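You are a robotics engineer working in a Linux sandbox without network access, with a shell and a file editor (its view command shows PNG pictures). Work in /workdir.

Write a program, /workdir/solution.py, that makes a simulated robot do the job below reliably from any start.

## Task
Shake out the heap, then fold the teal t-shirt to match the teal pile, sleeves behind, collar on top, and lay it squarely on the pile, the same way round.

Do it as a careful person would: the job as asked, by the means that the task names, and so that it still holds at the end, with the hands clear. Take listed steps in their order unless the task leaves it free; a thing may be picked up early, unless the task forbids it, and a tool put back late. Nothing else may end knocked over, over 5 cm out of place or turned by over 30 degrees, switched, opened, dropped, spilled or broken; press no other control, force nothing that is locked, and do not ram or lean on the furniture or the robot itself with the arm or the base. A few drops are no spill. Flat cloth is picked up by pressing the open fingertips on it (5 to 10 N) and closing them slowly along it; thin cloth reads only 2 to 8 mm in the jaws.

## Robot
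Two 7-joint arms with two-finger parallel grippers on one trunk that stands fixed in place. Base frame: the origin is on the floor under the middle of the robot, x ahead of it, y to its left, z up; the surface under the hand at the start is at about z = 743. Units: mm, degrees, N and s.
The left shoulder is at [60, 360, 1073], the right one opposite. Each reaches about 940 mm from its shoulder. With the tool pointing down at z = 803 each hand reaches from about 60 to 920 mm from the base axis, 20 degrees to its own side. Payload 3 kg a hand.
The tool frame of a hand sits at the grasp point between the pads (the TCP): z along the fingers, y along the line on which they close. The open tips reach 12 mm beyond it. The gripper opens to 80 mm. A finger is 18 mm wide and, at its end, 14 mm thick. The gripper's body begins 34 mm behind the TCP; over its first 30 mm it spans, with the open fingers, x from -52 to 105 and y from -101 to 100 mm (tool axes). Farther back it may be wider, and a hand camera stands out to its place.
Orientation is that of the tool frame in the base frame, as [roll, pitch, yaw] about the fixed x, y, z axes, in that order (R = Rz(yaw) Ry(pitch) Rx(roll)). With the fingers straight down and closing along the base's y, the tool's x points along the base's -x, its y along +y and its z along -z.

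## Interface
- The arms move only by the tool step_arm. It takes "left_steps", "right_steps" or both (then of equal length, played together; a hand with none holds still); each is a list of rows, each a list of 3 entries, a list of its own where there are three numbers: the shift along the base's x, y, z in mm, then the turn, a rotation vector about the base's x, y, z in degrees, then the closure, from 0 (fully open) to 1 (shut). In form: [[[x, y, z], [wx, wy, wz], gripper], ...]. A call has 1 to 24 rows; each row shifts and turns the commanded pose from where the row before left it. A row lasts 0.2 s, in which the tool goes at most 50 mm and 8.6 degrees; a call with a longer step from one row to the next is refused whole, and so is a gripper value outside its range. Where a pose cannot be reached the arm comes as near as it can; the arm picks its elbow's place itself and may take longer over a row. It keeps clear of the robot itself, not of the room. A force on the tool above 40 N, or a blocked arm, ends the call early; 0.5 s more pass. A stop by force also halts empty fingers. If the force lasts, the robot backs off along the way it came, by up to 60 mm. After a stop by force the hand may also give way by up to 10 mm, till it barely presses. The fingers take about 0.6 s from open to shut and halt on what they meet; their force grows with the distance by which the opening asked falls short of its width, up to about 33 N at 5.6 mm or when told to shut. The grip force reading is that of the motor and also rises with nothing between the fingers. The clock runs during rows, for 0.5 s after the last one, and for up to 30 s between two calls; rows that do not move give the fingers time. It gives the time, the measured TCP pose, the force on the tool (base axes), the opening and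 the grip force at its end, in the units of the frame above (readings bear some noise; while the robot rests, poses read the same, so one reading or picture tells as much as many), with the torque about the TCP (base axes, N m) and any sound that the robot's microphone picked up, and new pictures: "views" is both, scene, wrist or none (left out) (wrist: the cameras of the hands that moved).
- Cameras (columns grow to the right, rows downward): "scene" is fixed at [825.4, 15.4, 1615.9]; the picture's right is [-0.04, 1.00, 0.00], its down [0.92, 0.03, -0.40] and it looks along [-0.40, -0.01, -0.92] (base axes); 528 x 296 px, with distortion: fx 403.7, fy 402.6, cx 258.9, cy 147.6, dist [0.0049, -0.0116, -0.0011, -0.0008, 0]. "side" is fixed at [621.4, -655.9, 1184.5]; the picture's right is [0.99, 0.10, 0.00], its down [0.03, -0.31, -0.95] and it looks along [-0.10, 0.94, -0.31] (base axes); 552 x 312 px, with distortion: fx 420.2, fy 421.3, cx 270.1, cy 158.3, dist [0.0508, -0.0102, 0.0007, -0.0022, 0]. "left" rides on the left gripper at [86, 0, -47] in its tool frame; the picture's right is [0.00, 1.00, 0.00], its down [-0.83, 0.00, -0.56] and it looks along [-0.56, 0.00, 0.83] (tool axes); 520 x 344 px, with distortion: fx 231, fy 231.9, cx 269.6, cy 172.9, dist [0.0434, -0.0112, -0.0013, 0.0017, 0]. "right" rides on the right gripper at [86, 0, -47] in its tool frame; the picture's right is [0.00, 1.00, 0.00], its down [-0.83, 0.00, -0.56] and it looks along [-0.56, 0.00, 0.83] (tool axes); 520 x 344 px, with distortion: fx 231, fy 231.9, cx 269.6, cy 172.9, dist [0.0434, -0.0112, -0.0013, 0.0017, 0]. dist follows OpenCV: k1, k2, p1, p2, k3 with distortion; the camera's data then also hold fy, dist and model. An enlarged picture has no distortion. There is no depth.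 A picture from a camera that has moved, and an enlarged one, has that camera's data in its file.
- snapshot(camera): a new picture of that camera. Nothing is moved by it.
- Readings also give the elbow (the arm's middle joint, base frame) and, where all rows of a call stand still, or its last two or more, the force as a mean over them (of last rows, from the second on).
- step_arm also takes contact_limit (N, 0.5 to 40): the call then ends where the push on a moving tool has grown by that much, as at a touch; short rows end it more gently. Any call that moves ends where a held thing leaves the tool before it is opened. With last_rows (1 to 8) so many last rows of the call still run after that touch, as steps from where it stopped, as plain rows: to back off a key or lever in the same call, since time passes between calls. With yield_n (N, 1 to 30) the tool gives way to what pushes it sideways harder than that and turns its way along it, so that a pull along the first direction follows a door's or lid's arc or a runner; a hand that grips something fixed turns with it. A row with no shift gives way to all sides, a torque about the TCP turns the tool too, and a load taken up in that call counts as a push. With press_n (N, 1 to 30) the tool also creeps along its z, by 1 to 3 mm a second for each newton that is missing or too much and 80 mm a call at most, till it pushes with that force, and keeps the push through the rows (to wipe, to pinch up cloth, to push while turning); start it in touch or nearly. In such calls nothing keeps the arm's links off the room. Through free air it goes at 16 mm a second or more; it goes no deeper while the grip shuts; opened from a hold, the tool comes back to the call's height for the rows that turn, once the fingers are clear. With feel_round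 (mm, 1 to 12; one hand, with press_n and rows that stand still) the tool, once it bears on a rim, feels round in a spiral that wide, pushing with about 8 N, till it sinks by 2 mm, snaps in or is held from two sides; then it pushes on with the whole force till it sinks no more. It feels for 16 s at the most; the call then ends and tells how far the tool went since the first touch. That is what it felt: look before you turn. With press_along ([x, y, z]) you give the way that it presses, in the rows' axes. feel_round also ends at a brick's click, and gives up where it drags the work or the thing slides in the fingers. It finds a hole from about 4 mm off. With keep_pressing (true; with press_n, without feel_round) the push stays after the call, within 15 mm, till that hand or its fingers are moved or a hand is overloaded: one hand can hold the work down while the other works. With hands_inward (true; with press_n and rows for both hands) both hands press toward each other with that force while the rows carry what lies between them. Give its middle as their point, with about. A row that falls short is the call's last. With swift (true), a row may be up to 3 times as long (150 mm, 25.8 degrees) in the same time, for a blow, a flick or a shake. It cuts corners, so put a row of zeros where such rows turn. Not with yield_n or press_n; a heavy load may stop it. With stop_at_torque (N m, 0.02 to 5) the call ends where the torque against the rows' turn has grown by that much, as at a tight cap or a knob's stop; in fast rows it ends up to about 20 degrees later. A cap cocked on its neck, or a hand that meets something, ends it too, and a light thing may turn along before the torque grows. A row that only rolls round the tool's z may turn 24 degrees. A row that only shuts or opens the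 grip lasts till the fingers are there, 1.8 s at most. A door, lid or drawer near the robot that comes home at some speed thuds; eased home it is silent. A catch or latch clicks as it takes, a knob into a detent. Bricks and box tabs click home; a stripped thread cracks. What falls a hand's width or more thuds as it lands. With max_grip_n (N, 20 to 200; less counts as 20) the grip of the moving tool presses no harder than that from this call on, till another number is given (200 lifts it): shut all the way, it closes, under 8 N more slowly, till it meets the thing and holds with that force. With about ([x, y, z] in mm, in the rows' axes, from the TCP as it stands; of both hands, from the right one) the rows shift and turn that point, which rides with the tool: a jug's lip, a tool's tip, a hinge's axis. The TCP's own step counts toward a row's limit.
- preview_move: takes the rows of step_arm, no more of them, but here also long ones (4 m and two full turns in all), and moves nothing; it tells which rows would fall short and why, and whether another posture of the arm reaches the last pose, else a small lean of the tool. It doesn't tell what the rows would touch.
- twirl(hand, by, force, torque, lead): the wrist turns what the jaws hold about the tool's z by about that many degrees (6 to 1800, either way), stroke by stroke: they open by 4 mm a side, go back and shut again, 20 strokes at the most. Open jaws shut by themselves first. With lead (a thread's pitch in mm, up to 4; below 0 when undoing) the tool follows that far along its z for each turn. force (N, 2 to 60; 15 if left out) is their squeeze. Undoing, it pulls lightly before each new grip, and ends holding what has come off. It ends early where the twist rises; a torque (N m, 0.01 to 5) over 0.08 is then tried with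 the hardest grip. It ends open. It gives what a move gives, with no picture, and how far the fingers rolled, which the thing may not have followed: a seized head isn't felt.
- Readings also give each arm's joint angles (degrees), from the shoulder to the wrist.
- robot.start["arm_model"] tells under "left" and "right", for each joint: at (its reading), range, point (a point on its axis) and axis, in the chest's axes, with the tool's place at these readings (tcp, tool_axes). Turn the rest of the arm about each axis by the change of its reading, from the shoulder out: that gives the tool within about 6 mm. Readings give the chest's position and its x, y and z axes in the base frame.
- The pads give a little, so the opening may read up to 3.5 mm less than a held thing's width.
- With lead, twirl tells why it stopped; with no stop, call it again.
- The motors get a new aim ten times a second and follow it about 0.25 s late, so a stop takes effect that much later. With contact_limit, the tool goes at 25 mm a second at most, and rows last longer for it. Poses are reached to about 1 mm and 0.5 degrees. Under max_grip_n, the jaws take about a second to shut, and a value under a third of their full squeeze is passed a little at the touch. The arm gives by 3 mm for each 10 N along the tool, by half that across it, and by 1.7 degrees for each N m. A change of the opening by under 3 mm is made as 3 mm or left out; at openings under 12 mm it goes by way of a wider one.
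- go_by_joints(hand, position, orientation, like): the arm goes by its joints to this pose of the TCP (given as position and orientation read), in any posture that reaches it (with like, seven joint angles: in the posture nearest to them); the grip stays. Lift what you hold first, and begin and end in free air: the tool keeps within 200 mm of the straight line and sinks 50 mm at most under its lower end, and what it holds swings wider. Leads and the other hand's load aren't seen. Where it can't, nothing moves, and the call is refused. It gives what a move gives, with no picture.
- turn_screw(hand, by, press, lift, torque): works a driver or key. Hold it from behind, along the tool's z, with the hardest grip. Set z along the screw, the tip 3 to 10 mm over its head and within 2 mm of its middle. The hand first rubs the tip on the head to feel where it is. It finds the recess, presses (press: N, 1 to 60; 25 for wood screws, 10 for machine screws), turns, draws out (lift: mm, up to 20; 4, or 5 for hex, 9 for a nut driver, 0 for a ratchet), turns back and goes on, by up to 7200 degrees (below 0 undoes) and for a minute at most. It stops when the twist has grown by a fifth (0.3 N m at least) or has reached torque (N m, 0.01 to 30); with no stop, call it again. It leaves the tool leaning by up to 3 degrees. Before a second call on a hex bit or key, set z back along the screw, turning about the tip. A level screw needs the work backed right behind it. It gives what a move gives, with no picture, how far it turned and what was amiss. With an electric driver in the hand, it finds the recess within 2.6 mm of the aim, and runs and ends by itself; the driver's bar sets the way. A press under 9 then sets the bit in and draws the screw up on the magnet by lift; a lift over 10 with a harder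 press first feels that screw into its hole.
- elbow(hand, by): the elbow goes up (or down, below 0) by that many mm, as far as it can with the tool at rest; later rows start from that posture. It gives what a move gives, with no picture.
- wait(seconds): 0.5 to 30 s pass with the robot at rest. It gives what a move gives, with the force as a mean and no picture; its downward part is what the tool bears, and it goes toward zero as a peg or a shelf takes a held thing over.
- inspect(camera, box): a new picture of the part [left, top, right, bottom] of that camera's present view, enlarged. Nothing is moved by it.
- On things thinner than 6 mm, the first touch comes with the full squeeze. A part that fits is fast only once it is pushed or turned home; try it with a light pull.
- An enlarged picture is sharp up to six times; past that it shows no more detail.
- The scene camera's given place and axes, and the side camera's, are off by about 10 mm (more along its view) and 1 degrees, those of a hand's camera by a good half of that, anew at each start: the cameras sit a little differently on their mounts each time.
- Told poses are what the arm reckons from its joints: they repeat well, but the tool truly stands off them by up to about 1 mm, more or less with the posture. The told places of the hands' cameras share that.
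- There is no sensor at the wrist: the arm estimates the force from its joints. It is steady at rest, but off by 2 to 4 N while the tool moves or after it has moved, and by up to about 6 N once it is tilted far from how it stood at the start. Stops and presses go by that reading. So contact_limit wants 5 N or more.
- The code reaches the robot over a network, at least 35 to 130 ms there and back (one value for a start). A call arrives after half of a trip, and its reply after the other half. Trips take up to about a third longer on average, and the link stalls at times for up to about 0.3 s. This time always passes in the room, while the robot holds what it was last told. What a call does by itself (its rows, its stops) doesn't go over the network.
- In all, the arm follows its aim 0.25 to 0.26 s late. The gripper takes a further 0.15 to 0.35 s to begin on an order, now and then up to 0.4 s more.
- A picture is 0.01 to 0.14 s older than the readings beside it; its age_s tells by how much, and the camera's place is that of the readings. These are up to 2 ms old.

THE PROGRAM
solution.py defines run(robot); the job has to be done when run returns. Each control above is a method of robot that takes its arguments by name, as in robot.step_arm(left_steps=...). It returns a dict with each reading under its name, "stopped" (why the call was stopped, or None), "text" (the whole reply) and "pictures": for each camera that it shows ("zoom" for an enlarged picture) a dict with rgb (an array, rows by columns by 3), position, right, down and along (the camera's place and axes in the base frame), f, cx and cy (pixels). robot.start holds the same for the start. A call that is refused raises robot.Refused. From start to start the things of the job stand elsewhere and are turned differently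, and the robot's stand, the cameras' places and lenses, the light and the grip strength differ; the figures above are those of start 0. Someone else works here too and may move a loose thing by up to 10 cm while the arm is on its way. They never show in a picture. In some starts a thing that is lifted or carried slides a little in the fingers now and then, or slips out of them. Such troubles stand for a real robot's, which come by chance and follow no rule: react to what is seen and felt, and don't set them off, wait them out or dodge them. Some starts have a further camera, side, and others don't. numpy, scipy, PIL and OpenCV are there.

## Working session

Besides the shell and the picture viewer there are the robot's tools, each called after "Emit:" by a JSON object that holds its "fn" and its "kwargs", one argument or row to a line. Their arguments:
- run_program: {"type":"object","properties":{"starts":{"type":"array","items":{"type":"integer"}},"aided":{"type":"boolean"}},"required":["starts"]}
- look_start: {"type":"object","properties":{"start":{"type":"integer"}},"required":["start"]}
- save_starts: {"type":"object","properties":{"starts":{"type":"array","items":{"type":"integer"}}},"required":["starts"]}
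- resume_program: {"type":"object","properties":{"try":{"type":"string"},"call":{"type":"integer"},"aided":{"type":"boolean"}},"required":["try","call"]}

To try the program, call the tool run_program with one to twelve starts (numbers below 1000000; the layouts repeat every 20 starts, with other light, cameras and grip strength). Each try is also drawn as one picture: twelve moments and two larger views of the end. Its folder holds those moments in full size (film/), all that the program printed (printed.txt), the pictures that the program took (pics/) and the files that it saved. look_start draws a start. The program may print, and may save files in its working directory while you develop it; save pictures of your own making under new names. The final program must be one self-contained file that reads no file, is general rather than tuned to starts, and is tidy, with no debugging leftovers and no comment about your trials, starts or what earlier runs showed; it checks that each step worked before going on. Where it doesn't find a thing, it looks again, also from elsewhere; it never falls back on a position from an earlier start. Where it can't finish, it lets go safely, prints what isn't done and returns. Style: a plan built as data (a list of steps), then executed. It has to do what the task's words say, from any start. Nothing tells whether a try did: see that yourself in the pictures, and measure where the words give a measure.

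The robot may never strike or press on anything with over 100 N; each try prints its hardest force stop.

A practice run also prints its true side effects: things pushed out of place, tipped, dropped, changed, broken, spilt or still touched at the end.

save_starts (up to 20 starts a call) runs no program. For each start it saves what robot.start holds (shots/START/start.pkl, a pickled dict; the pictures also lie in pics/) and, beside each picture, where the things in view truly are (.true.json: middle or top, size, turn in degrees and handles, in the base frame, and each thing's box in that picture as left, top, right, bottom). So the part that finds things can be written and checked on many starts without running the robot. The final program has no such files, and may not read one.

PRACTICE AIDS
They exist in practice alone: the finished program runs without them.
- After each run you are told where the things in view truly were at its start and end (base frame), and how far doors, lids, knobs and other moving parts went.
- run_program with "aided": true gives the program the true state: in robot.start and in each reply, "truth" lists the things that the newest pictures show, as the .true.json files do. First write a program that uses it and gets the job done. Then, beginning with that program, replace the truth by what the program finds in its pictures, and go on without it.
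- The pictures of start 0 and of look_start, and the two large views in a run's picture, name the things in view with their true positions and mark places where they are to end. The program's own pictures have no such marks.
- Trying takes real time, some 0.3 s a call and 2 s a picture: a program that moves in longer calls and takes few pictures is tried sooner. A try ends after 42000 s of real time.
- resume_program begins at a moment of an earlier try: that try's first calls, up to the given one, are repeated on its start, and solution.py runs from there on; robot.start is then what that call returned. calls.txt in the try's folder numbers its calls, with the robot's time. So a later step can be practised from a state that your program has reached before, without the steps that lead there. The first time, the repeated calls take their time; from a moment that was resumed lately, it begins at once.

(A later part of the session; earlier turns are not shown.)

```bash
cd /workdir; cat dev/core.py dev/moves.py
```

```text
import itertools
import math
from dataclasses import dataclass, replace

import cv2
import numpy as np
from scipy import ndimage
from scipy.optimize import least_squares
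from scipy.spatial.distance import cdist
from scipy.spatial.transform import Rotation
from scipy.stats import theilslopes

HANDS = ("left", "right")
SIDE = {"left": 1.0, "right": -1.0}
TABLE_Z = 743.0
PILE_Z = 782.0
TIP = 12.0
CELL = 2.0
GRID_X = np.arange(220.0, 1060.0, CELL)
GRID_Y = np.arange(-560.0, 640.0, CELL)
GRID = np.stack(np.meshgrid(GRID_X, GRID_Y, indexing="ij"), -1)
DOWN = np.diag([-1.0, 1.0, -1.0])
ROWS_PER_CALL = 10


def vec(*values):
    return np.array(values, float)


def unit(v):
    return np.asarray(v, float) / np.maximum(np.linalg.norm(v, axis=-1, keepdims=True), 1e-9)


def norm(v):
    return float(np.linalg.norm(v))


def heading(v):
    return math.degrees(math.atan2(v[1], v[0]))


def towards(angle):
    return vec(math.cos(math.radians(angle)), math.sin(math.radians(angle)))


def across(v):
    return vec(-v[1], v[0])


def wrap(angle, middle=0.0, period=360.0):
    return middle + (angle - middle + period / 2) % period - period / 2


def at(xy, z):
    return vec(xy[0], xy[1], z)


def cell_of(xy):
    return (np.asarray(xy) - GRID[0, 0]) / CELL


def sample(image, xy):
    cells = cell_of(xy)
    return ndimage.map_coordinates(image, [cells[..., 0], cells[..., 1]], order=1, mode="nearest")


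def disc(radius):
    size = 2 * int(round(radius / CELL)) + 1
    return cv2.getStructuringElement(cv2.MORPH_ELLIPSE, (size, size))


# ---------------------------------------------------------------- arms

def tool_matrix(yaw, lean):
    tilt = Rotation.from_rotvec(np.asarray(lean, float) @ [[0, 1, 0], [-1, 0, 0]], degrees=True)
    return (tilt * Rotation.from_euler("z", yaw, degrees=True)).as_matrix() @ DOWN


@dataclass(frozen=True)
class Pose:
    """A hand's TCP, its turn about the vertical, its body's lean (degrees, in x and y) and jaw gap."""
    p: np.ndarray
    yaw: float = 0.0
    lean: tuple = (0.0, 0.0)
    gap: float = 80.0

    def matrix(self):
        return tool_matrix(self.yaw, self.lean)

    def blend(self, other, t):
        lean = np.array(self.lean) * (1 - t) + np.array(other.lean) * t
        return Pose(self.p * (1 - t) + other.p * t, self.yaw * (1 - t) + other.yaw * t,
                    tuple(lean), self.gap * (1 - t) + other.gap * t)

    def moved(self, *shift):
        return replace(self, p=self.p + vec(*shift))


HAND_BALLS = np.array([[0, 0, -8], [-8, -64, -66], [-8, -20, -66], [-8, 20, -66], [-8, 64, -66], [78, 0, -58],
                       [0, 0, -135], [0, 0, -195], [0, 0, -250]], float)
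HAND_RADII = [22, 44, 44, 44, 44, 46, 54, 62, 62]
LEFT_RADII, RIGHT_RADII = np.array(HAND_RADII + [72, 88] + [102] * 5), np.array(HAND_RADII + [84, 90, 90, 86, 82, 82, 82])
HAND_CORNERS = np.array([[-52, 0, -34]] + [[x, side * y, z] for side in (1, -1) for x, y, z in
                                           [(-35, 101, -34), (35, 101, -34), (105, 25, -34), (105, 25, -70)]], float)
ANY_LEAN = np.array([(x, y) for x in range(-56, 57, 8) for y in range(-56, 57, 8) if math.hypot(x, y) < 60], float)
UPPER_ARM, FOREARM, FULL_STRETCH = 326.6, 392.8, 700.0


@dataclass(frozen=True)
class Room:
    """What the arms keep clear of besides the table: the pile, and the wall at this y on the left."""
    pile: object = None
    wall: float = math.inf


def shoulder(hand):
    return vec(60, 360 * SIDE[hand], 1073)


def tool_points(model, angles):
    """The TCP and the ends of the tool's axes at these joint angles."""
    points = np.array(model["tcp"]) + 100 * np.vstack([np.zeros(3), model["tool_axes"]])
    for axis, point, change in reversed(list(zip(model["axis"], model["point"], np.subtract(angles, model["at"])))):
        points = Rotation.from_rotvec(np.array(axis) * change, degrees=True).apply(points - point) + point
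    return points


def yaw_room(hand, pose):
    """Degrees left to the last wrist joint before its stop."""
    bearing = heading((pose.p - shoulder(hand))[:2])
    return 160 - abs(pose.yaw - bearing + 45 * SIDE[hand])


def arm_shapes(hand, pose, extra_leans, room):
    """For each extra lean: balls that cover the arm, the mm by which it overreaches or meets the room, and
    how near the shoulder and the wrist come to their singular postures."""
    matrices = tool_matrix(pose.yaw, extra_leans + pose.lean)
    axis, root = matrices[:, :, 2], shoulder(hand)
    back = pose.p - 207 * axis
    wrist = back + 88 * unit(np.cross(axis, np.cross(root - back, axis)))
    stretch = np.linalg.norm(wrist - root, axis=1, keepdims=True)
    line, span = unit(wrist - root), np.minimum(stretch, UPPER_ARM + FOREARM - 1)
    along = (UPPER_ARM ** 2 - FOREARM ** 2 + span ** 2) / (2 * span)
    rise = np.sqrt(np.maximum(UPPER_ARM ** 2 - along ** 2, 0))
    elbow = root + along * line + rise * unit(vec(0, 0, 1) - line * line[:, 2:])
    links = [wrist + (elbow - wrist) * t for t in np.linspace(0, 1, 6)] + [(elbow + root) / 2]
    balls = np.hstack([pose.p + HAND_BALLS @ matrices.transpose(0, 2, 1), np.stack(links, 1)])
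    corners = pose.p + HAND_CORNERS @ matrices.transpose(0, 2, 1)
    floor = np.where(room.pile is not None and room.pile.covers(corners[..., :2], 20), PILE_Z + 6, TABLE_Z + 10)
    trouble = np.maximum(stretch[:, 0] - FULL_STRETCH, 0) + np.maximum(floor - corners[..., 2], 0).max(1)
    ahead = unit(line[:, :2])
    pitch = [np.degrees(np.arctan2(-v[:, 2], (v[:, :2] * ahead).sum(1))) for v in (axis, wrist - elbow)]
    strain = 0.5 * np.maximum(36 - (pitch[0] - pitch[1]), 0)
    if hand == "left":
        farthest = np.maximum(corners[..., 1].max(1) + 11, (balls[:, 6:10, 1] + LEFT_RADII[6:10]).max(1))
        trouble += np.maximum(farthest - room.wall, 0) + 0.4 * np.maximum(elbow[:, 1] - min(room.wall - 140, 400), 0)
        strain += 0.15 * np.maximum(130 - ((elbow - root)[:, :2] * ahead).sum(1), 0)
    return balls, trouble, strain


def can_reach(hand, pose):
    return arm_shapes(hand, pose, ANY_LEAN, Room())[1].min() < 8


def leant(poses, room, before=((0, 0), (0, 0)), choices=(ANY_LEAN, ANY_LEAN)):
    """Leans both hands till they reach and keep apart. Returns the poses, the added leans and the trouble left."""
    options = []
    for hand, last, extra in zip(HANDS, before, choices):
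        balls, trouble, strain = arm_shapes(hand, poses[hand], extra, room)
        effort = strain + ((extra ** 2).sum(1) + 0.7 * ((extra - last) ** 2).sum(1)) / 400
        order = np.argsort(trouble + effort)[:90]
        options.append((extra[order], balls[order], trouble[order], effort[order]))
    for count in (1, 90):
        (extra_l, balls_l, trouble_l, effort_l), (extra_r, balls_r, trouble_r, effort_r) = (
            [part[:count] for part in option] for option in options)
        gaps = cdist(balls_l.reshape(-1, 3), balls_r.reshape(-1, 3)).reshape(len(balls_l), len(LEFT_RADII), len(balls_r), -1)
        gaps = gaps - LEFT_RADII[:, None, None] - RIGHT_RADII
        clearance = gaps.min((1, 3))
        crowding = 0.2 * np.maximum(20 - clearance, 0) + 0.08 * np.maximum(90 - gaps[:, 8:, :, 8:].min((1, 3)), 0)
        if crowding[0, 0] == 0:
            break
    trouble = trouble_l[:, None] + trouble_r + np.maximum(8 - clearance, 0)
    effort = effort_l[:, None] + effort_r + crowding
    i, j = np.unravel_index(np.argmin(trouble + effort), trouble.shape)
    added = extra_l[i], extra_r[j]
    return ({hand: replace(poses[hand], lean=tuple(extra + poses[hand].lean)) for hand, extra in zip(HANDS, added)},
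            added, float(trouble[i, j]))


def rows_through(start, waypoints, step, turn):
    """Poses of both hands, row by row, from start through the waypoints ({hand: Pose})."""
    rows = [start]
    for goal in waypoints:
        last, count = rows[-1], 1
        for hand in goal:
            angle = math.hypot(goal[hand].yaw - last[hand].yaw, norm(np.subtract(goal[hand].lean, last[hand].lean)))
            count = max(count, math.ceil(norm(goal[hand].p - last[hand].p) / step), math.ceil(angle / turn))
        rows += [{hand: last[hand].blend(goal.get(hand, last[hand]), (i + 1) / count) for hand in HANDS}
                 for i in range(count)]
    return rows[1:]


def cleared(rows, room):
    """The rows with the leans that they need, and the worst trouble that is left in them."""
    path, added, worst = [], np.zeros((2, 2)), 0.0
    for poses in rows:
        poses, added, trouble = leant(poses, room, added)
        path.append(poses)
        worst = max(worst, trouble + sum(max(-yaw_room(hand, poses[hand]), 0) for hand in HANDS))
    return path, worst


class Arms:
    """Plays waypoints, each {hand: Pose}, as rows of step_arm."""

    def __init__(self, robot):
        self.robot = robot
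        self.reply, self.room = robot.start, Room()
        self.pose = {hand: self.measured(hand, 0.0, self.opening(hand)) for hand in HANDS}

    def opening(self, hand):
        return float(self.reply[hand + "_opening"])

    def force(self, hand):
        return np.array(self.reply[hand + "_force"], float)

    def wait(self, seconds):
        self.reply = self.robot.wait(seconds=seconds)

    def measured(self, hand, near_yaw, gap):
        matrix = Rotation.from_euler("xyz", self.reply[hand + "_orientation"], degrees=True).as_matrix()
        up = -matrix[:, 2]
        lean = unit(up[:2]) * math.degrees(math.acos(min(up[2], 1.0)))
        turn = DOWN @ tool_matrix(0.0, lean).T @ matrix @ DOWN
        return Pose(np.array(self.reply[hand + "_position"], float), wrap(heading(turn[:2, 0]), near_yaw),
                    tuple(lean), gap)

    def go(self, *waypoints, step=48.0, exact=False, **options):
        """Moves through the waypoints, leaning the hands where needed. Returns why it was stopped, or None."""
        most, most_turn = (149.0, 25.0) if options.get("swift") else (49.5, 8.3)
        path = rows_through(self.pose, waypoints, step, 0.8 * most_turn)
        if not exact:
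            path = rows_through(self.pose, cleared(path, self.room)[0], most, most_turn)
        hands = [hand for hand in HANDS if not exact or any(hand in point for point in waypoints)]
        shortfalls = 0
        while path:
            rows = path[:math.ceil(len(path) / math.ceil(len(path) / ROWS_PER_CALL))]
            if not exact and rows[-1]["left"].p[1] > max(self.pose["left"].p[1] + 40, 130):
                _, tilt, twist = self.reply["left_joint angles"][:3]
                self.untwist("left", 12 if tilt * twist > 0 else 45)
            stopped = self.play(hands, rows, options)
            if stopped:
                return stopped
            away = [max(norm(self.pose[hand].p - row[hand].p) for hand in hands) for row in rows]
            done = len(rows) if away[-1] < 15 or "press_n" in options else int(np.argmin(away)) + 1
            shortfalls += done < len(rows)
            if shortfalls > 3:
                return "the arms fall short"
            path = rows_through(self.pose, path[done:], most, most_turn)
        return None

    def untwist(self, hand, allowed):
        """Takes the twist out of an upper arm, so that its elbow stands upright; the hand ends where it is."""
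        angles, model = np.array(self.reply[hand + "_joint angles"]), self.robot.start["arm_model"][hand]
        if abs(angles[2]) <= allowed and abs(angles[4]) < 110 and angles[5] > 5:
            return
        bearing, goal = heading(self.pose[hand].p - shoulder(hand)), tool_points(model, angles)
        guess = [-SIDE[hand] * bearing, 20, 0, 100, 0, 80, SIDE[hand] * (self.pose[hand].yaw - bearing)]
        like = least_squares(lambda q: np.r_[(tool_points(model, q) - goal).ravel(), q[2]], guess).x
        try:
            self.reply = self.robot.go_by_joints(hand=hand, position=self.reply[hand + "_position"],
                                                 orientation=self.reply[hand + "_orientation"], like=like.tolist())
        except self.robot.Refused:
            self.reply = self.robot.elbow(hand=hand, by=120)

    def play(self, hands, path, options):
        steps = {}
        for hand in hands:
            poses = [self.pose[hand]] + [row[hand] for row in path]
            steps[hand + "_steps"] = [
                [(b.p - a.p).round(3).tolist(),
                 Rotation.from_matrix(b.matrix() @ a.matrix().T).as_rotvec(degrees=True).round(4).tolist(),
                 float(np.clip(1 - b.gap / 80, 0, 1))] for a, b in zip(poses, poses[1:])]
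        self.reply = self.robot.step_arm(**steps, **options)
        stopped = self.reply["stopped"]
        for hand in hands:
            told = path[-1][hand]
            found = self.measured(hand, (told.yaw + self.pose[hand].yaw) / 2, told.gap)
            astray = stopped or "press_n" in options or norm(found.p - told.p) > 4
            self.pose[hand] = found if astray else told.blend(found, 0.4)
        return stopped


# ---------------------------------------------------------------- cameras

class View:
    """One picture of a hand camera, with the camera's corrected place."""

    def __init__(self, picture, hand, mount):
        self.rgb, self.hand = picture["rgb"], hand
        self.told_place = np.array(picture["position"], float)
        axes = np.array([picture["right"], picture["down"], picture["along"]], float).T
        self.told_axes = Rotation.from_matrix(axes).as_matrix()
        self.lens = np.array([[picture["f"], 0, picture["cx"]],
                              [0, picture.get("fy", picture["f"]), picture["cy"]], [0, 0, 1]], float)
        self.dist = np.array(picture.get("dist", np.zeros(5)), float)
        self.remount(mount)

    def remount(self, mount):
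        self.place = self.told_place + self.told_axes @ mount[:3]
        self.axes = self.told_axes @ Rotation.from_rotvec(mount[3:], degrees=True).as_matrix()

    def project(self, points):
        local = (points - self.place) @ self.axes
        x, y = np.moveaxis(local[..., :2] / np.maximum(local[..., 2:], 1e-3), -1, 0)
        k1, k2, p1, p2, k3 = self.dist
        r = np.minimum(x * x + y * y, 3.0)
        gain = 1 + r * (k1 + r * (k2 + r * k3))
        u = x * gain + 2 * p1 * x * y + p2 * (r + 2 * x * x)
        v = y * gain + 2 * p2 * x * y + p1 * (r + 2 * y * y)
        return np.stack([u * self.lens[0, 0] + self.lens[0, 2], v * self.lens[1, 1] + self.lens[1, 2]], -1)

    def directions(self, pixels):
        flat = cv2.undistortPoints(np.asarray(pixels, float).reshape(-1, 1, 2), self.lens, self.dist).reshape(-1, 2)
        rays = np.c_[flat, np.ones(len(flat))]
        return rays / np.linalg.norm(rays, axis=1, keepdims=True)

    def unhidden(self):
        """The part of the picture that the hand's own open fingers leave free."""
        rows, columns = np.indices(self.rgb.shape[:2])
        x, y = (columns - self.lens[0, 2]) / self.lens[0, 0], (rows - self.lens[1, 2]) / self.lens[1, 1]
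        return ~((y > 0.24) & (abs(x) > 0.27) & (abs(x) < 0.72 + 1.2 * (y - 0.24)))

    def from_above(self, image, z, outside=0):
        pixels = self.project(np.dstack([GRID, np.full(GRID.shape[:2], z)])).astype(np.float32)
        return cv2.remap(image, pixels[..., 0], pixels[..., 1], cv2.INTER_LINEAR, borderValue=outside)

    def tealness(self):
        rgb = self.rgb.astype(np.float32)
        return (rgb[..., 1] - rgb[..., 0]) / (rgb[..., 1] + rgb[..., 0] + 20)


def fit_mounts(views):
    """How each camera sits on its hand: rays to the same feature have to meet."""
    sift = cv2.SIFT_create(1200, contrastThreshold=0.015)
    features = []
    for view in views:
        points, looks = sift.detectAndCompute(cv2.cvtColor(view.rgb, cv2.COLOR_RGB2GRAY), view.unhidden().astype(np.uint8))
        if len(points) > 10:
            features.append((view, view.directions([point.pt for point in points]), looks))
    pairs = []
    for (a, rays_a, looks_a), (b, rays_b, looks_b) in itertools.combinations(features, 2):
        good = [m for m, n in cv2.BFMatcher().knnMatch(looks_a, looks_b, k=2) if m.distance < 0.75 * n.distance]
        if len(good) > 3:
            pairs.append((a, b, rays_a[[m.queryIdx for m in good]], rays_b[[m.trainIdx for m in good]]))

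    def meetings(mounts):
        for view in views:
            view.remount(mounts.reshape(2, 6)[HANDS.index(view.hand)])
        gaps, heights = [], []
        for a, b, rays_a, rays_b in pairs:
            rays_a, rays_b, base = rays_a @ a.axes.T, rays_b @ b.axes.T, b.place - a.place
            normal = np.cross(rays_a, rays_b)
            size = np.linalg.norm(normal, axis=1) + 1e-9
            gaps.append(normal @ base / size)
            heights.append(a.place[2] + rays_a[:, 2] * (np.cross(base, rays_b) * normal).sum(1) / size ** 2)
        return np.concatenate(gaps), np.concatenate(heights)

    mounts, spread = np.zeros(12), np.tile([5, 5, 8, 0.5, 0.5, 0.5], 2)
    for gate in (20, 6, 3) if pairs else ():
        gaps, heights = meetings(mounts)
        keep = (abs(gaps) < gate) & (abs(heights - TABLE_Z - 40) < 110)
        mounts = least_squares(lambda m: np.r_[meetings(m)[0][keep], m / spread], mounts, loss="soft_l1").x
    for view in views:
        view.remount(mounts.reshape(2, 6)[HANDS.index(view.hand)])
    return dict(zip(HANDS, mounts.reshape(2, 6)))


def teal_map(views, z):
    """Cells of the plane at height z that every camera which sees them finds covered with teal cloth."""
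    seen = np.zeros(GRID.shape[:2], bool)
    covered = np.ones(GRID.shape[:2], bool)
    for view in views:
        teal = view.tealness()
        inside = ndimage.binary_fill_holes(teal > 0.08)
        teal = np.where(inside, np.maximum(teal, 0.12), teal).astype(np.float32)
        free = view.from_above(view.unhidden().astype(np.float32), z) > 0.99
        covered &= ~free | (view.from_above(teal, z) > 0.08)
        seen |= free
    return cv2.morphologyEx((covered & seen).astype(np.uint8), cv2.MORPH_OPEN, disc(2)).astype(bool)


def blobs(mask, least_area=4000):
    labels, count = ndimage.label(mask)
    found = [ndimage.binary_fill_holes(labels == i) for i in range(1, count + 1)
             if (labels == i).sum() * CELL ** 2 > least_area]
    return sorted(found, key=np.sum, reverse=True)


def outline(mask):
    contours, _ = cv2.findContours(mask.astype(np.uint8), cv2.RETR_EXTERNAL, cv2.CHAIN_APPROX_NONE)
    cells = max(contours, key=len)[:, 0]
    return GRID[cells[:, 1], cells[:, 0]]


@dataclass
class Tip:
    """A corner of an outline: where it is, which way it points, and the share of cloth round it."""
    xy: np.ndarray
    out: np.ndarray
    filled: float


def tips_of(mask, radius=26.0):
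    kernel = disc(radius).astype(np.float32)
    kernel /= kernel.sum()
    image = mask.astype(np.float32)
    edge = outline(mask)
    share = cv2.filter2D(image, -1, kernel)
    filled = sample(share, edge)
    middle = np.stack([sample(cv2.filter2D(image * GRID[..., i].astype(np.float32), -1, kernel), edge)
                       for i in range(2)], -1) / filled[:, None]
    sharpest = ndimage.minimum_filter1d(filled, 25, mode="wrap")
    found = []
    for i in np.flatnonzero((filled <= sharpest) & (filled < 0.45)):
        if all(norm(edge[i] - tip.xy) > 15 for tip in found):
            found.append(Tip(edge[i], unit(edge[i] - middle[i]), float(filled[i])))
    return found


# ---------------------------------------------------------------- two-handed moves

@dataclass(frozen=True)
class Grip:
    """A pinch: its place, the headings of the cloth's edge from it and of the line of closing, the jaws' gap,
    the height of the layers, and how far the hand may lean sideways."""
    xy: np.ndarray
    out: float
    closing: float
    gap: float
    thick: float = 7.0
    most_lean: float = 24.0

    def pose(self, half_turns):
        return Pose(at(self.xy, TABLE_Z + TIP + self.thick), wrap(self.closing - 90, 0, 180) + 180 * half_turns, gap=self.gap)


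@dataclass(frozen=True)
class Hold:
    """Both hands on one cloth: the point between them, the heading from the right one to the left, their distance,
    their turns against that heading, and how far they lean apart."""
    middle: np.ndarray
    line: float
    span: float
    twists: dict
    splay: float = 0.0

    @classmethod
    def of(cls, poses):
        left, right = (poses[hand].p for hand in HANDS)
        line = wrap(heading(left - right), 90)
        return cls((left + right) / 2, line, norm((left - right)[:2]), {hand: poses[hand].yaw - line for hand in HANDS})

    def poses(self):
        outward = {hand: SIDE[hand] * towards(self.line) for hand in HANDS}
        return {hand: Pose(self.middle + at(outward[hand] * self.span / 2, 0), self.line + self.twists[hand],
                           tuple(outward[hand] * self.splay), 0.0) for hand in HANDS}

    def to(self, xy, z, **changes):
        return replace(self, middle=at(xy, z), **changes)

    def way_to(self, goal):
        """Waypoints on which the hands keep their distance while the line between them turns."""
        count = 1 + int(abs(goal.line - self.line) // 20)
        return [Hold(self.middle + (goal.middle - self.middle) * t, self.line + (goal.line - self.line) * t,
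                     self.span + (goal.span - self.span) * t,
                     {hand: self.twists[hand] * (1 - t) + goal.twists[hand] * t for hand in HANDS}, goal.splay).poses()
                for t in np.arange(1, count + 1) / count]


def choose_pinch(options, route, room):
    """Which of the options ({hand: Grip}) to take, and which way round, so that the route after it can be followed."""
    plans = []
    for taken in options:
        for half_turns in itertools.product((-1, 0, 1), repeat=len(taken)):
            pinch = {hand: taken[hand].pose(turns) for hand, turns in zip(taken, half_turns)}
            waypoints = route(pinch, taken)
            if min(yaw_room(hand, point[hand]) for point in [pinch] + waypoints for hand in point) < 0:
                continue
            sideways = [np.outer(np.linspace(-1, 1, 13) * taken[hand].most_lean, towards(taken[hand].closing + 90))
                        if hand in taken else ANY_LEAN for hand in HANDS]
            start, _, trouble = leant({**PARKED, **pinch}, room, choices=sideways)
            path, worst = cleared(rows_through(start, waypoints, 130, 45), room)
            leans = np.mean([norm(poses[hand].lean) for poses in [start] + path for hand in HANDS])
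            turning = sum(abs(pinch[hand].yaw) for hand in pinch)
            plans.append((max(trouble, worst), 0.1 * leans + 0.003 * turning, {hand: start[hand] for hand in taken}, taken))
    if not plans:
        return math.inf, None, None
    trouble, _, pinch, taken = min(plans, key=lambda plan: plan[0] + plan[1])
    return trouble, pinch, taken


PARKED = {hand: Pose(vec(600, 300 * SIDE[hand], 1130), 0, (24, 0)) for hand in HANDS}


def tips_outward(hold, taken):
    """The hold in which both pinched tips point away from each other."""
    return replace(hold, twists={hand: hold.twists[hand] + wrap(hold.line + 90 - 90 * SIDE[hand] - taken[hand].out)
                                 for hand in HANDS})


def laying(hold, start, end, top=1185.0, bow=1.0, count=7):
    """Waypoints that lower hanging cloth onto the table while they draw it from start to end. With a bow above 1
    the hands run ahead before they sink, which keeps the trailing end straight."""
    way, low = end - start - 35 * unit(end - start), TABLE_Z + 50
    holds = [hold.to(start + t * way, top + (low - top) * t ** bow, span=hold.span * (1 - 0.03 * t))
             for t in np.arange(1, count + 1) / count]
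    return [hold.poses() for hold in [hold.to(start, 1185)] + holds + [holds[-1].to(end, TABLE_Z + 27)]]


def folding(pinch, targets):
    """Waypoints that carry each pinched point over in an arch to its target."""
    waypoints = []
    for t in (0.12, 0.3, 0.5, 0.7, 0.88, 1.0):
        waypoints.append({})
        for hand, pose in pinch.items():
            way = targets[hand] - pose.p
            rise = way[2] * t ** 0.5 + 0.35 * norm(way) * math.sin(math.pi * t) ** 0.8
            waypoints[-1][hand] = Pose(pose.p + at(way * t, rise), pose.yaw, tuple(np.multiply(pose.lean, 1 - t)), 0.0)
    return waypoints
```

```bash
cd /workdir; cat dev/sight.py dev/d2.py dev/dbg.py dev/ids.py
```

```text
# ---------------------------------------------------------------- what the pictures show

class Trouble(Exception):
    pass


class OutOfReach(Trouble):
    pass


@dataclass(frozen=True)
class Frame:
    """A place on the table and a direction; `along` points from the hem's end to the collar's."""
    origin: np.ndarray
    along: np.ndarray

    def point(self, ahead, aside):
        return self.origin + ahead * self.along + aside * across(self.along)

    def local(self, xy):
        return (xy - self.origin) @ self.along, (xy - self.origin) @ across(self.along)


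@dataclass(frozen=True)
class Box(Frame):
    """A rectangle about its middle."""
    length: float
    width: float

    @classmethod
    def round(cls, mask, rough_along=(1.0, 0.0)):
        middle, size, angle = cv2.minAreaRect(outline(mask).astype(np.float32))
        quarter = int(np.argmax([towards(angle + 90 * i) @ rough_along for i in range(4)]))
        return cls(vec(*middle), towards(angle + 90 * quarter), size[quarter % 2] + CELL, size[1 - quarter % 2] + CELL)

    def covers(self, xy, margin=0.0):
        ahead, aside = self.local(xy)
        return (abs(ahead) < self.length / 2 + margin) & (abs(aside) < self.width / 2 + margin)

    def extent_in_y(self):
        half = (abs(self.along[1]) * self.length + abs(self.along[0]) * self.width) / 2
        return self.origin[1] - half, self.origin[1] + half


def closed(mask, radius):
    return cv2.morphologyEx(mask.astype(np.uint8), cv2.MORPH_CLOSE, disc(radius)).astype(bool)


def opened(mask, radius):
    return cv2.morphologyEx(mask.astype(np.uint8), cv2.MORPH_OPEN, disc(radius)).astype(bool)


def hull_of(mask):
    corners = cv2.convexHull(np.argwhere(mask)[:, ::-1].astype(np.int32))
    return cv2.fillConvexPoly(np.zeros(mask.shape, np.uint8), corners, 1).astype(bool)


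def yellow_map(views, z):
    found = np.zeros(GRID.shape[:2], bool)
    for view in views:
        rgb = view.rgb.astype(np.float32)
        warm = rgb[..., :2].min(-1)
        found |= view.from_above((warm - rgb[..., 2]) / (warm + rgb[..., 2] + 20) * view.unhidden(), z) > 0.37
    return opened(found, 4)


def find_pile(views):
    """The teal thing with a flower that fills its rectangle best. The flower lies at the end opposite the collar."""
    yellow, found = yellow_map(views, PILE_Z - 12), []
    for blob in blobs(closed(teal_map(views, PILE_Z - 12), 12), 15000):
        flower = yellow & Box.round(blob).covers(GRID)
        if flower.sum() > 150:
            box = Box.round(blob, Box.round(blob).origin - GRID[flower].mean(0))
            found.append((hull_of(blob).sum() / (box.length * box.width), box))
    return max(found, key=lambda entry: entry[0])[1] if found else None


def find_wall(views, pile):
    """The y at which the table meets the wall: the sharpest change of brightness beyond the pile."""
    rows, changes, corner = abs(GRID_X - pile.origin[0]) < 200, [], pile.extent_in_y()[1]
    for view in views:
        shade = np.log(view.from_above(view.rgb, TABLE_Z - 3)[rows].sum(-1) + 30.0)
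        free = view.from_above(view.unhidden().astype(np.float32), TABLE_Z - 3)[rows] > 0.99
        changes.append(np.where(free[:, 4:] & free[:, :-4], shade[:, 4:] - shade[:, :-4], np.nan))
    changes, places = np.vstack(changes), GRID_Y[2:-2]
    change = abs(np.nansum(changes, 0)) / np.maximum(np.isfinite(changes).sum(0), 100) * (places > corner + 6)
    return float(places[np.argmax(change)]) if change.max() > 0.55 else corner + 60


def stitch_depth(views, a, b, inward):
    """By how many per cent a line of stitches, a little inside the edge from a to b, darkens the cloth."""
    points = a + np.linspace(0.0, 1.0, 30)[:, None, None] * (b - a) + np.arange(-24.0, 45.0)[:, None] * inward
    deepest = 0.0
    for view in views:
        pixels = view.project(np.dstack([points, np.full(points.shape[:2], TABLE_Z + 3)])).astype(np.float32)
        free, teal, green = (cv2.remap(image.astype(np.float32), pixels[..., 0], pixels[..., 1], cv2.INTER_LINEAR)
                             for image in (view.unhidden(), view.tealness(), view.rgb[..., 1]))
        seen = free.min(1) > 0.99
        if seen.sum() >= 15:
            edge = np.argmax(teal[seen] > 0.5 * np.median(teal[seen, -15:]), 1)
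            edge = np.clip(ndimage.median_filter(edge, 5), 0, 42)
            profile = np.median(np.take_along_axis(np.log(green[seen] + 5), edge[:, None] + np.arange(26), 1), 0)
            deepest = max(deepest, 100 * (np.minimum(profile[5:14], profile[15:24]) - profile[10:19]).max())
    return deepest


class Sight:
    """The shirt as the hand cameras show it from above."""

    def __init__(self, views, mask, pile):
        self.views, self.mask = views, mask
        self.cells, self.shape = GRID[mask], closed(mask, 16)
        self.pile, self.tips = pile, tips_of(self.shape)
        self.flower = GRID[yellow_map(views, TABLE_Z + 3) & hull_of(mask)]

    @classmethod
    def of(cls, views, pile):
        """The shirt, unless all but a little of it lies on the pile or out of view."""
        found = blobs(closed(teal_map(views, TABLE_Z + 3) & ~pile.covers(GRID, 22), 8), 12000)
        return cls(views, found[0], pile) if found and opened(found[0], 30).any() else None

    def innermost(self):
        return GRID[np.unravel_index(np.argmax(ndimage.distance_transform_edt(self.mask)), self.mask.shape)]

    def flank(self, frame, side, ahead, window=8.0):
        """How far the cloth reaches to one side of the frame's axis there."""
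        along, aside = frame.local(self.cells)
        return (side * aside[abs(along - ahead) < window]).max(initial=0.0) + CELL / 2

    def end(self, frame, way, aside, window=8.0):
        """Where the cloth ends along the frame's axis, forward (way 1) or backward (-1)."""
        along, sideways = frame.local(self.cells)
        near = abs(sideways - aside) < window
        return way * ((way * along[near if near.any() else ...]).max() + CELL / 2)

    def corner(self, frame, side, from_end, from_side):
        """The point that lies so far inside the cloth's backward end and its side."""
        end = self.end(frame, -1, side * (self.flank(frame, side, self.end(frame, -1, 0) + 40) - 20), 12)
        aside = side * (self.flank(frame, side, end + from_end, 5) - from_side)
        return frame.point(self.end(frame, -1, aside, 5) + from_end, aside)

    def hem(self):
        """The middle of the hem and the way into the shirt, if the hem lies open."""
        edge, found = outline(self.shape), []
        for a, b in itertools.combinations(self.tips, 2):
            width = norm(a.xy - b.xy)
            bulge = cdist(np.linspace(a.xy, b.xy, 20), edge).min(1).max()
            if 250 < width < 340 and bulge < 22:
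                inward = across(unit(a.xy - b.xy))
                frame = Frame((a.xy + b.xy) / 2, inward * np.sign(inward @ (self.cells.mean(0) - a.xy)))
                square = max(abs(self.flank(frame, side, ahead) - width / 2) for side in (1, -1) for ahead in (50, 100, 150))
                stitches = min(stitch_depth(self.views, frame.origin, frame.point(0, aside), frame.along) for aside in (115, -115))
                found.append((stitches + 4 * (square < 25) + (width > 280), frame))
        score, frame = max(found, key=lambda entry: entry[0], default=(0, None))
        return frame if score > 4.5 else None

    def face_up(self, hem):
        ahead, aside = hem.local(self.flower)
        return ((abs(ahead - 240) < 70) & (abs(aside) < 90)).sum() > 230

    def spine(self, hem):
        """The line midway between the body's sides."""
        aheads = np.arange(30.0, 200.0, 8.0)
        middles = [(self.flank(hem, 1, s, 4) - self.flank(hem, -1, s, 4)) / 2 for s in aheads]
        slope, start = theilslopes(middles, aheads, method="joint")[:2]
        return Frame(hem.point(0, start), unit(hem.along + slope * across(hem.along)))

    def sleeve(self, frame, side):
        """The sleeve's outermost tip."""
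        along, aside = frame.local(self.cells)
        xy = self.cells[np.argmax(np.where(along > 200, side * aside + 0.35 * along, -np.inf))]
        return Tip(xy, unit(xy - self.cells[np.linalg.norm(self.cells - xy, axis=1) < 35].mean(0)), 0.0)

    def tip_pairs(self, held_before):
        """Pairs of tips to lift by, the best first. A tip that hung lowest goes well with one that was held."""
        def worth(pair):
            apart = norm(pair[0].xy - pair[1].xy)
            plain = apart - 250 * (pair[0].filled + pair[1].filled)
            if len(held_before) < 2:
                return plain
            line = Frame(held_before[0], unit(held_before[1] - held_before[0]))
            old, new = sorted(pair, key=lambda tip: abs(line.local(tip.xy)[1]))
            if apart < 170 or min(norm(old.xy - xy) for xy in held_before) > 55:
                return plain - 1000
            return plain + 3 * abs(line.local(new.xy)[1])

        edge = outline(self.shape)
        flanks = [Tip(edge[np.argmax(side * edge[:, 1])], vec(0, side), 0.5) for side in (1, -1)]
        pairs = sorted(itertools.combinations(filter(self.in_the_open, self.tips), 2), key=worth, reverse=True)
        return pairs[:4] + [flanks] * all(map(self.in_the_open, flanks))

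    def in_the_open(self, tip):
        return tip.xy[0] < 860 and -420 < tip.xy[1] < self.pile.origin[1] - 70 and not self.pile.covers(tip.xy, 25)
VARS=[(68,72,206,92,32),(60,62,206,92,38),(68,72,196,92,32),(68,72,206,104,38),(60,62,196,84,26)]
FLATS=[(1.6,5,0),(1.6,8,0),(1.3,6,0),(2.0,7,0),(1.6,6,1),(1.0,6,1),(1.3,8,1),(2.0,9,1)]; NFLAT=[0]
NLOOK=[0]; STEP=['']; CYCLE=[0]; LIMIT=6200; DRY=False
import sys
def keep(name,views,extra=None):
    NLOOK[0]+=1
    t=LAST[0].get('truth')
    pickle.dump(([vars(v) for v in views],t),open('L%02d_%s.pkl'%(NLOOK[0],name),'wb'))
    log('LOOK',NLOOK[0],name,next((q for q in t or [] if q['name']=='teal t-shirt'),None))
    return views
_look=Job.look
def look(job):
    _look(job)
    if job.sight: keep(STEP[0].replace('end','back'),job.sight.views)
    else: log('NO SIGHT')
Job.look=look
def more(job,views):
    if DRY: return views
    v=views[0]; px=v.project(np.array([at(job.pile.point(a,b),790) for a in(150,-150) for b in(135,-135)]))
    box=np.clip(np.r_[px.min(0),px.max(0)],0,[519,343,519,343]).round().astype(int).tolist()
    z=job.robot.inspect(camera='left',box=box)['pictures']['zoom']; z=View(z,'left',job.mounts['left'])
    x,y=job.pile.origin
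    return views+[z]+job.views_from(*[{'left':Pose(vec(x+45+dx,min(y+dy,job.arms.room.wall-125),1040),0,(28,0))} for dx,dy in((30,-90),(-70,90))])
_lap=Job.look_at_pile
Job.look_at_pile=lambda job:keep('pile',more(job,_lap(job)) if STEP[0]=='end' else _lap(job))[:1]
_choose=choose_pinch
def choose_pinch(options,route,room):
    r=_choose(options,route,room); log('trouble',round(r[0],1),[(g.xy.round().tolist(),round(g.closing)) for g in (r[2] or options[0]).values()],[(round(p.yaw),np.round(p.lean).tolist()) for p in (r[1] or {}).values()]); return r
_attempt=attempt
def attempt(job,step):
    global LEFT_ASIDE,RIGHT_ASIDE,HANG,LEAD,END_Z,BOW,COUNT,SETTLE
    i=PLAN.index(step); STEP[0]=['survey','op','flat','side1','side2','half','end'][i]
    if time.time()-T0>LIMIT+(900 if i>2 else 0): raise Late()
    if i==6:
        v=VARS[(ME[0]+3*CYCLE[0])%len(VARS)]; LEFT_ASIDE,RIGHT_ASIDE,HANG,LEAD,END_Z=v; CYCLE[0]+=1; log('VAR',*v)
    while i==2:
        BOW,COUNT,SETTLE=FLATS[(ME[0]+3*NFLAT[0])%8]; NFLAT[0]+=1; log('FLAT',BOW,COUNT,SETTLE)
        ok=_attempt(job,step); log('STEP',STEP[0],ok,'%.0f'%(time.time()-T0))
        if not job.hem_shows() or ok and (NFLAT[0]>=4 or time.time()-T0>3200) or time.time()-T0>LIMIT: return ok
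    ok=_attempt(job,step); log('STEP',STEP[0],ok,'%.0f'%(time.time()-T0))
    if i==0 and job.sight: keep('survey',job.sight.views); log('ROOM',job.arms.room)
    return ok
_set=Job.set_down
def set_down(job):
    log('TROUBLE',sys.exc_info()[1]); _set(job)
Job.set_down=set_down
_fetch=Job.fetch
def fetch(job):
    log('FETCH'); _fetch(job)
Job.fetch=fetch
_carry=Job.carry
def carry(job,way,step):
    _carry(job,way,step)
    if STEP[0]=='end':
        log('      POSE',[(round(p.yaw),np.round(p.lean).tolist(),np.round(job.pile.local(p.p[:2])).tolist()) for p in job.arms.pose.values()])
        if not DRY and 'side' in job.robot.start['pictures']: job.robot.snapshot(camera='side')
Job.carry=carry
def end_check(job):
    keep('end',more(job,_lap(job)))
    return time.time()-T0>LIMIT-2200
PLAN[-1]=replace(PLAN[-1],check=end_check)
ME=[0]
class FakeSight(Sight):
    def __init__(s,frame,poly,hem=True,up=False):
        m=np.zeros(GRID.shape[:2],np.uint8); pts=[frame.point(a,b) for a,b in poly]
        cv2.fillPoly(m,[cell_of(np.array(pts))[:,::-1].round().astype(np.int32)],1)
        s.mask=s.shape=m>0; s.cells=GRID[s.mask]; s.frame=frame; s.up=up; s.tips=tips_of(s.mask); s.views=[]
    def hem(s): return s.frame
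    def face_up(s,h): return s.up
_run=run
def run(robot):
    me=layout(robot); ME[0]=([0,1,3,6,14,16,4,8,9,19,15,18]+[me]).index(me); log(me)
    try: _run(Spy(robot,LIMIT+1500))
    except Late: log('late')
    except Exception: log(traceback.format_exc()); print('error')
import time, pickle, traceback
T0=time.time()
LOG=open('log.txt','w')
def log(*a): print(*a,file=LOG,flush=True)
def layout(robot):
    p=robot.start['left_position']; return min(IDS,key=lambda s:abs(IDS[s][0]-p[0])+abs(IDS[s][1]-p[1]))
class Late(BaseException): pass
VIEWS='both'; CPU=[0]; NCALL=[0]; LAST=[None]
def shirt_truth(reply):
    return next((t for t in reply.get('truth') or [] if t['name']=='teal t-shirt'),None)
def note(reply,tag):
    st=(reply['stopped'] or '')[:160]
    f=lambda h:'%s %s F%s o%.1f/%.0f E%s'%(h[0],[round(v) if i<2 else v for i,v in enumerate(reply[h+'_position'])],reply[h+'_force'],reply[h+'_opening'],reply[h+'_gripper_force'],[round(v) for v in reply.get(h+'_elbow')])
    log('[%d %5.0fs %6.1f] %s | %s | %s %s'%(NCALL[0],time.time()-T0,reply['time_s'],tag,f('left'),f('right'),st))
    log('      J',[[round(v) for v in reply[h+'_joint angles']] for h in ('left','right')])
    t=shirt_truth(reply); x=[l for l in reply['text'].split('\n') if 'short' in l or 'sound' in l or 'could' in l]
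    if x: log('      X',x)
    if t: log('      T',[[int(v) for v in c] for c in t['own_corners']+[t['neck']]],'open',t['lies_open'],'top',t['top_z'])
class Spy:
    def __init__(s,robot,limit): s.r=robot; s.start=robot.start; s.Refused=robot.Refused; s.limit=limit
    def __getattr__(s,name):
        fn=getattr(s.r,name)
        def call(**kw):
            if time.time()-T0>s.limit: raise Late()
            if name=='step_arm': VIEWS and kw.setdefault('views',VIEWS)
            NCALL[0]+=1
            cpu=time.process_time()-CPU[0]; r=fn(**kw); LAST[0]=r; CPU[0]=time.process_time()
            if name in('step_arm','wait','go_by_joints','elbow'):
                who=[f.name for f in traceback.extract_stack()[:-1] if f.name not in('go','play2','carry','play','send','run','call','main','<module>','_run_code','_run_module_as_main','run_path','_run_module_code')][-2:]
                n=len(kw.get('left_steps') or kw.get('right_steps') or [])
                note(r,'/'.join(who)+' n%d c%.1f '%(n,cpu)+' '.join(k for k in kw if k not in('left_steps','right_steps','views','position','orientation')))
            return r
        return call
IDS={0: [451.0, 258.6], 1: [641.4, 240.7], 2: [484.7, 213.3], 3: [521.0, 139.7], 4: [529.3, 174.9], 5: [572.3, 273.9], 6: [549.4, 181.4], 7: [466.6, 219.1], 8: [581.9, 191.4], 9: [609.5, 333.9], 10: [628.6, 228.0], 11: [613.4, 276.7], 12: [531.3, 174.1], 13: [629.0, 203.6], 14: [561.5, 152.4], 15: [504.7, 233.3], 16: [583.5, 281.8], 17: [508.5, 297.4], 18: [525.9, 129.9], 19: [549.4, 193.0]}
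```

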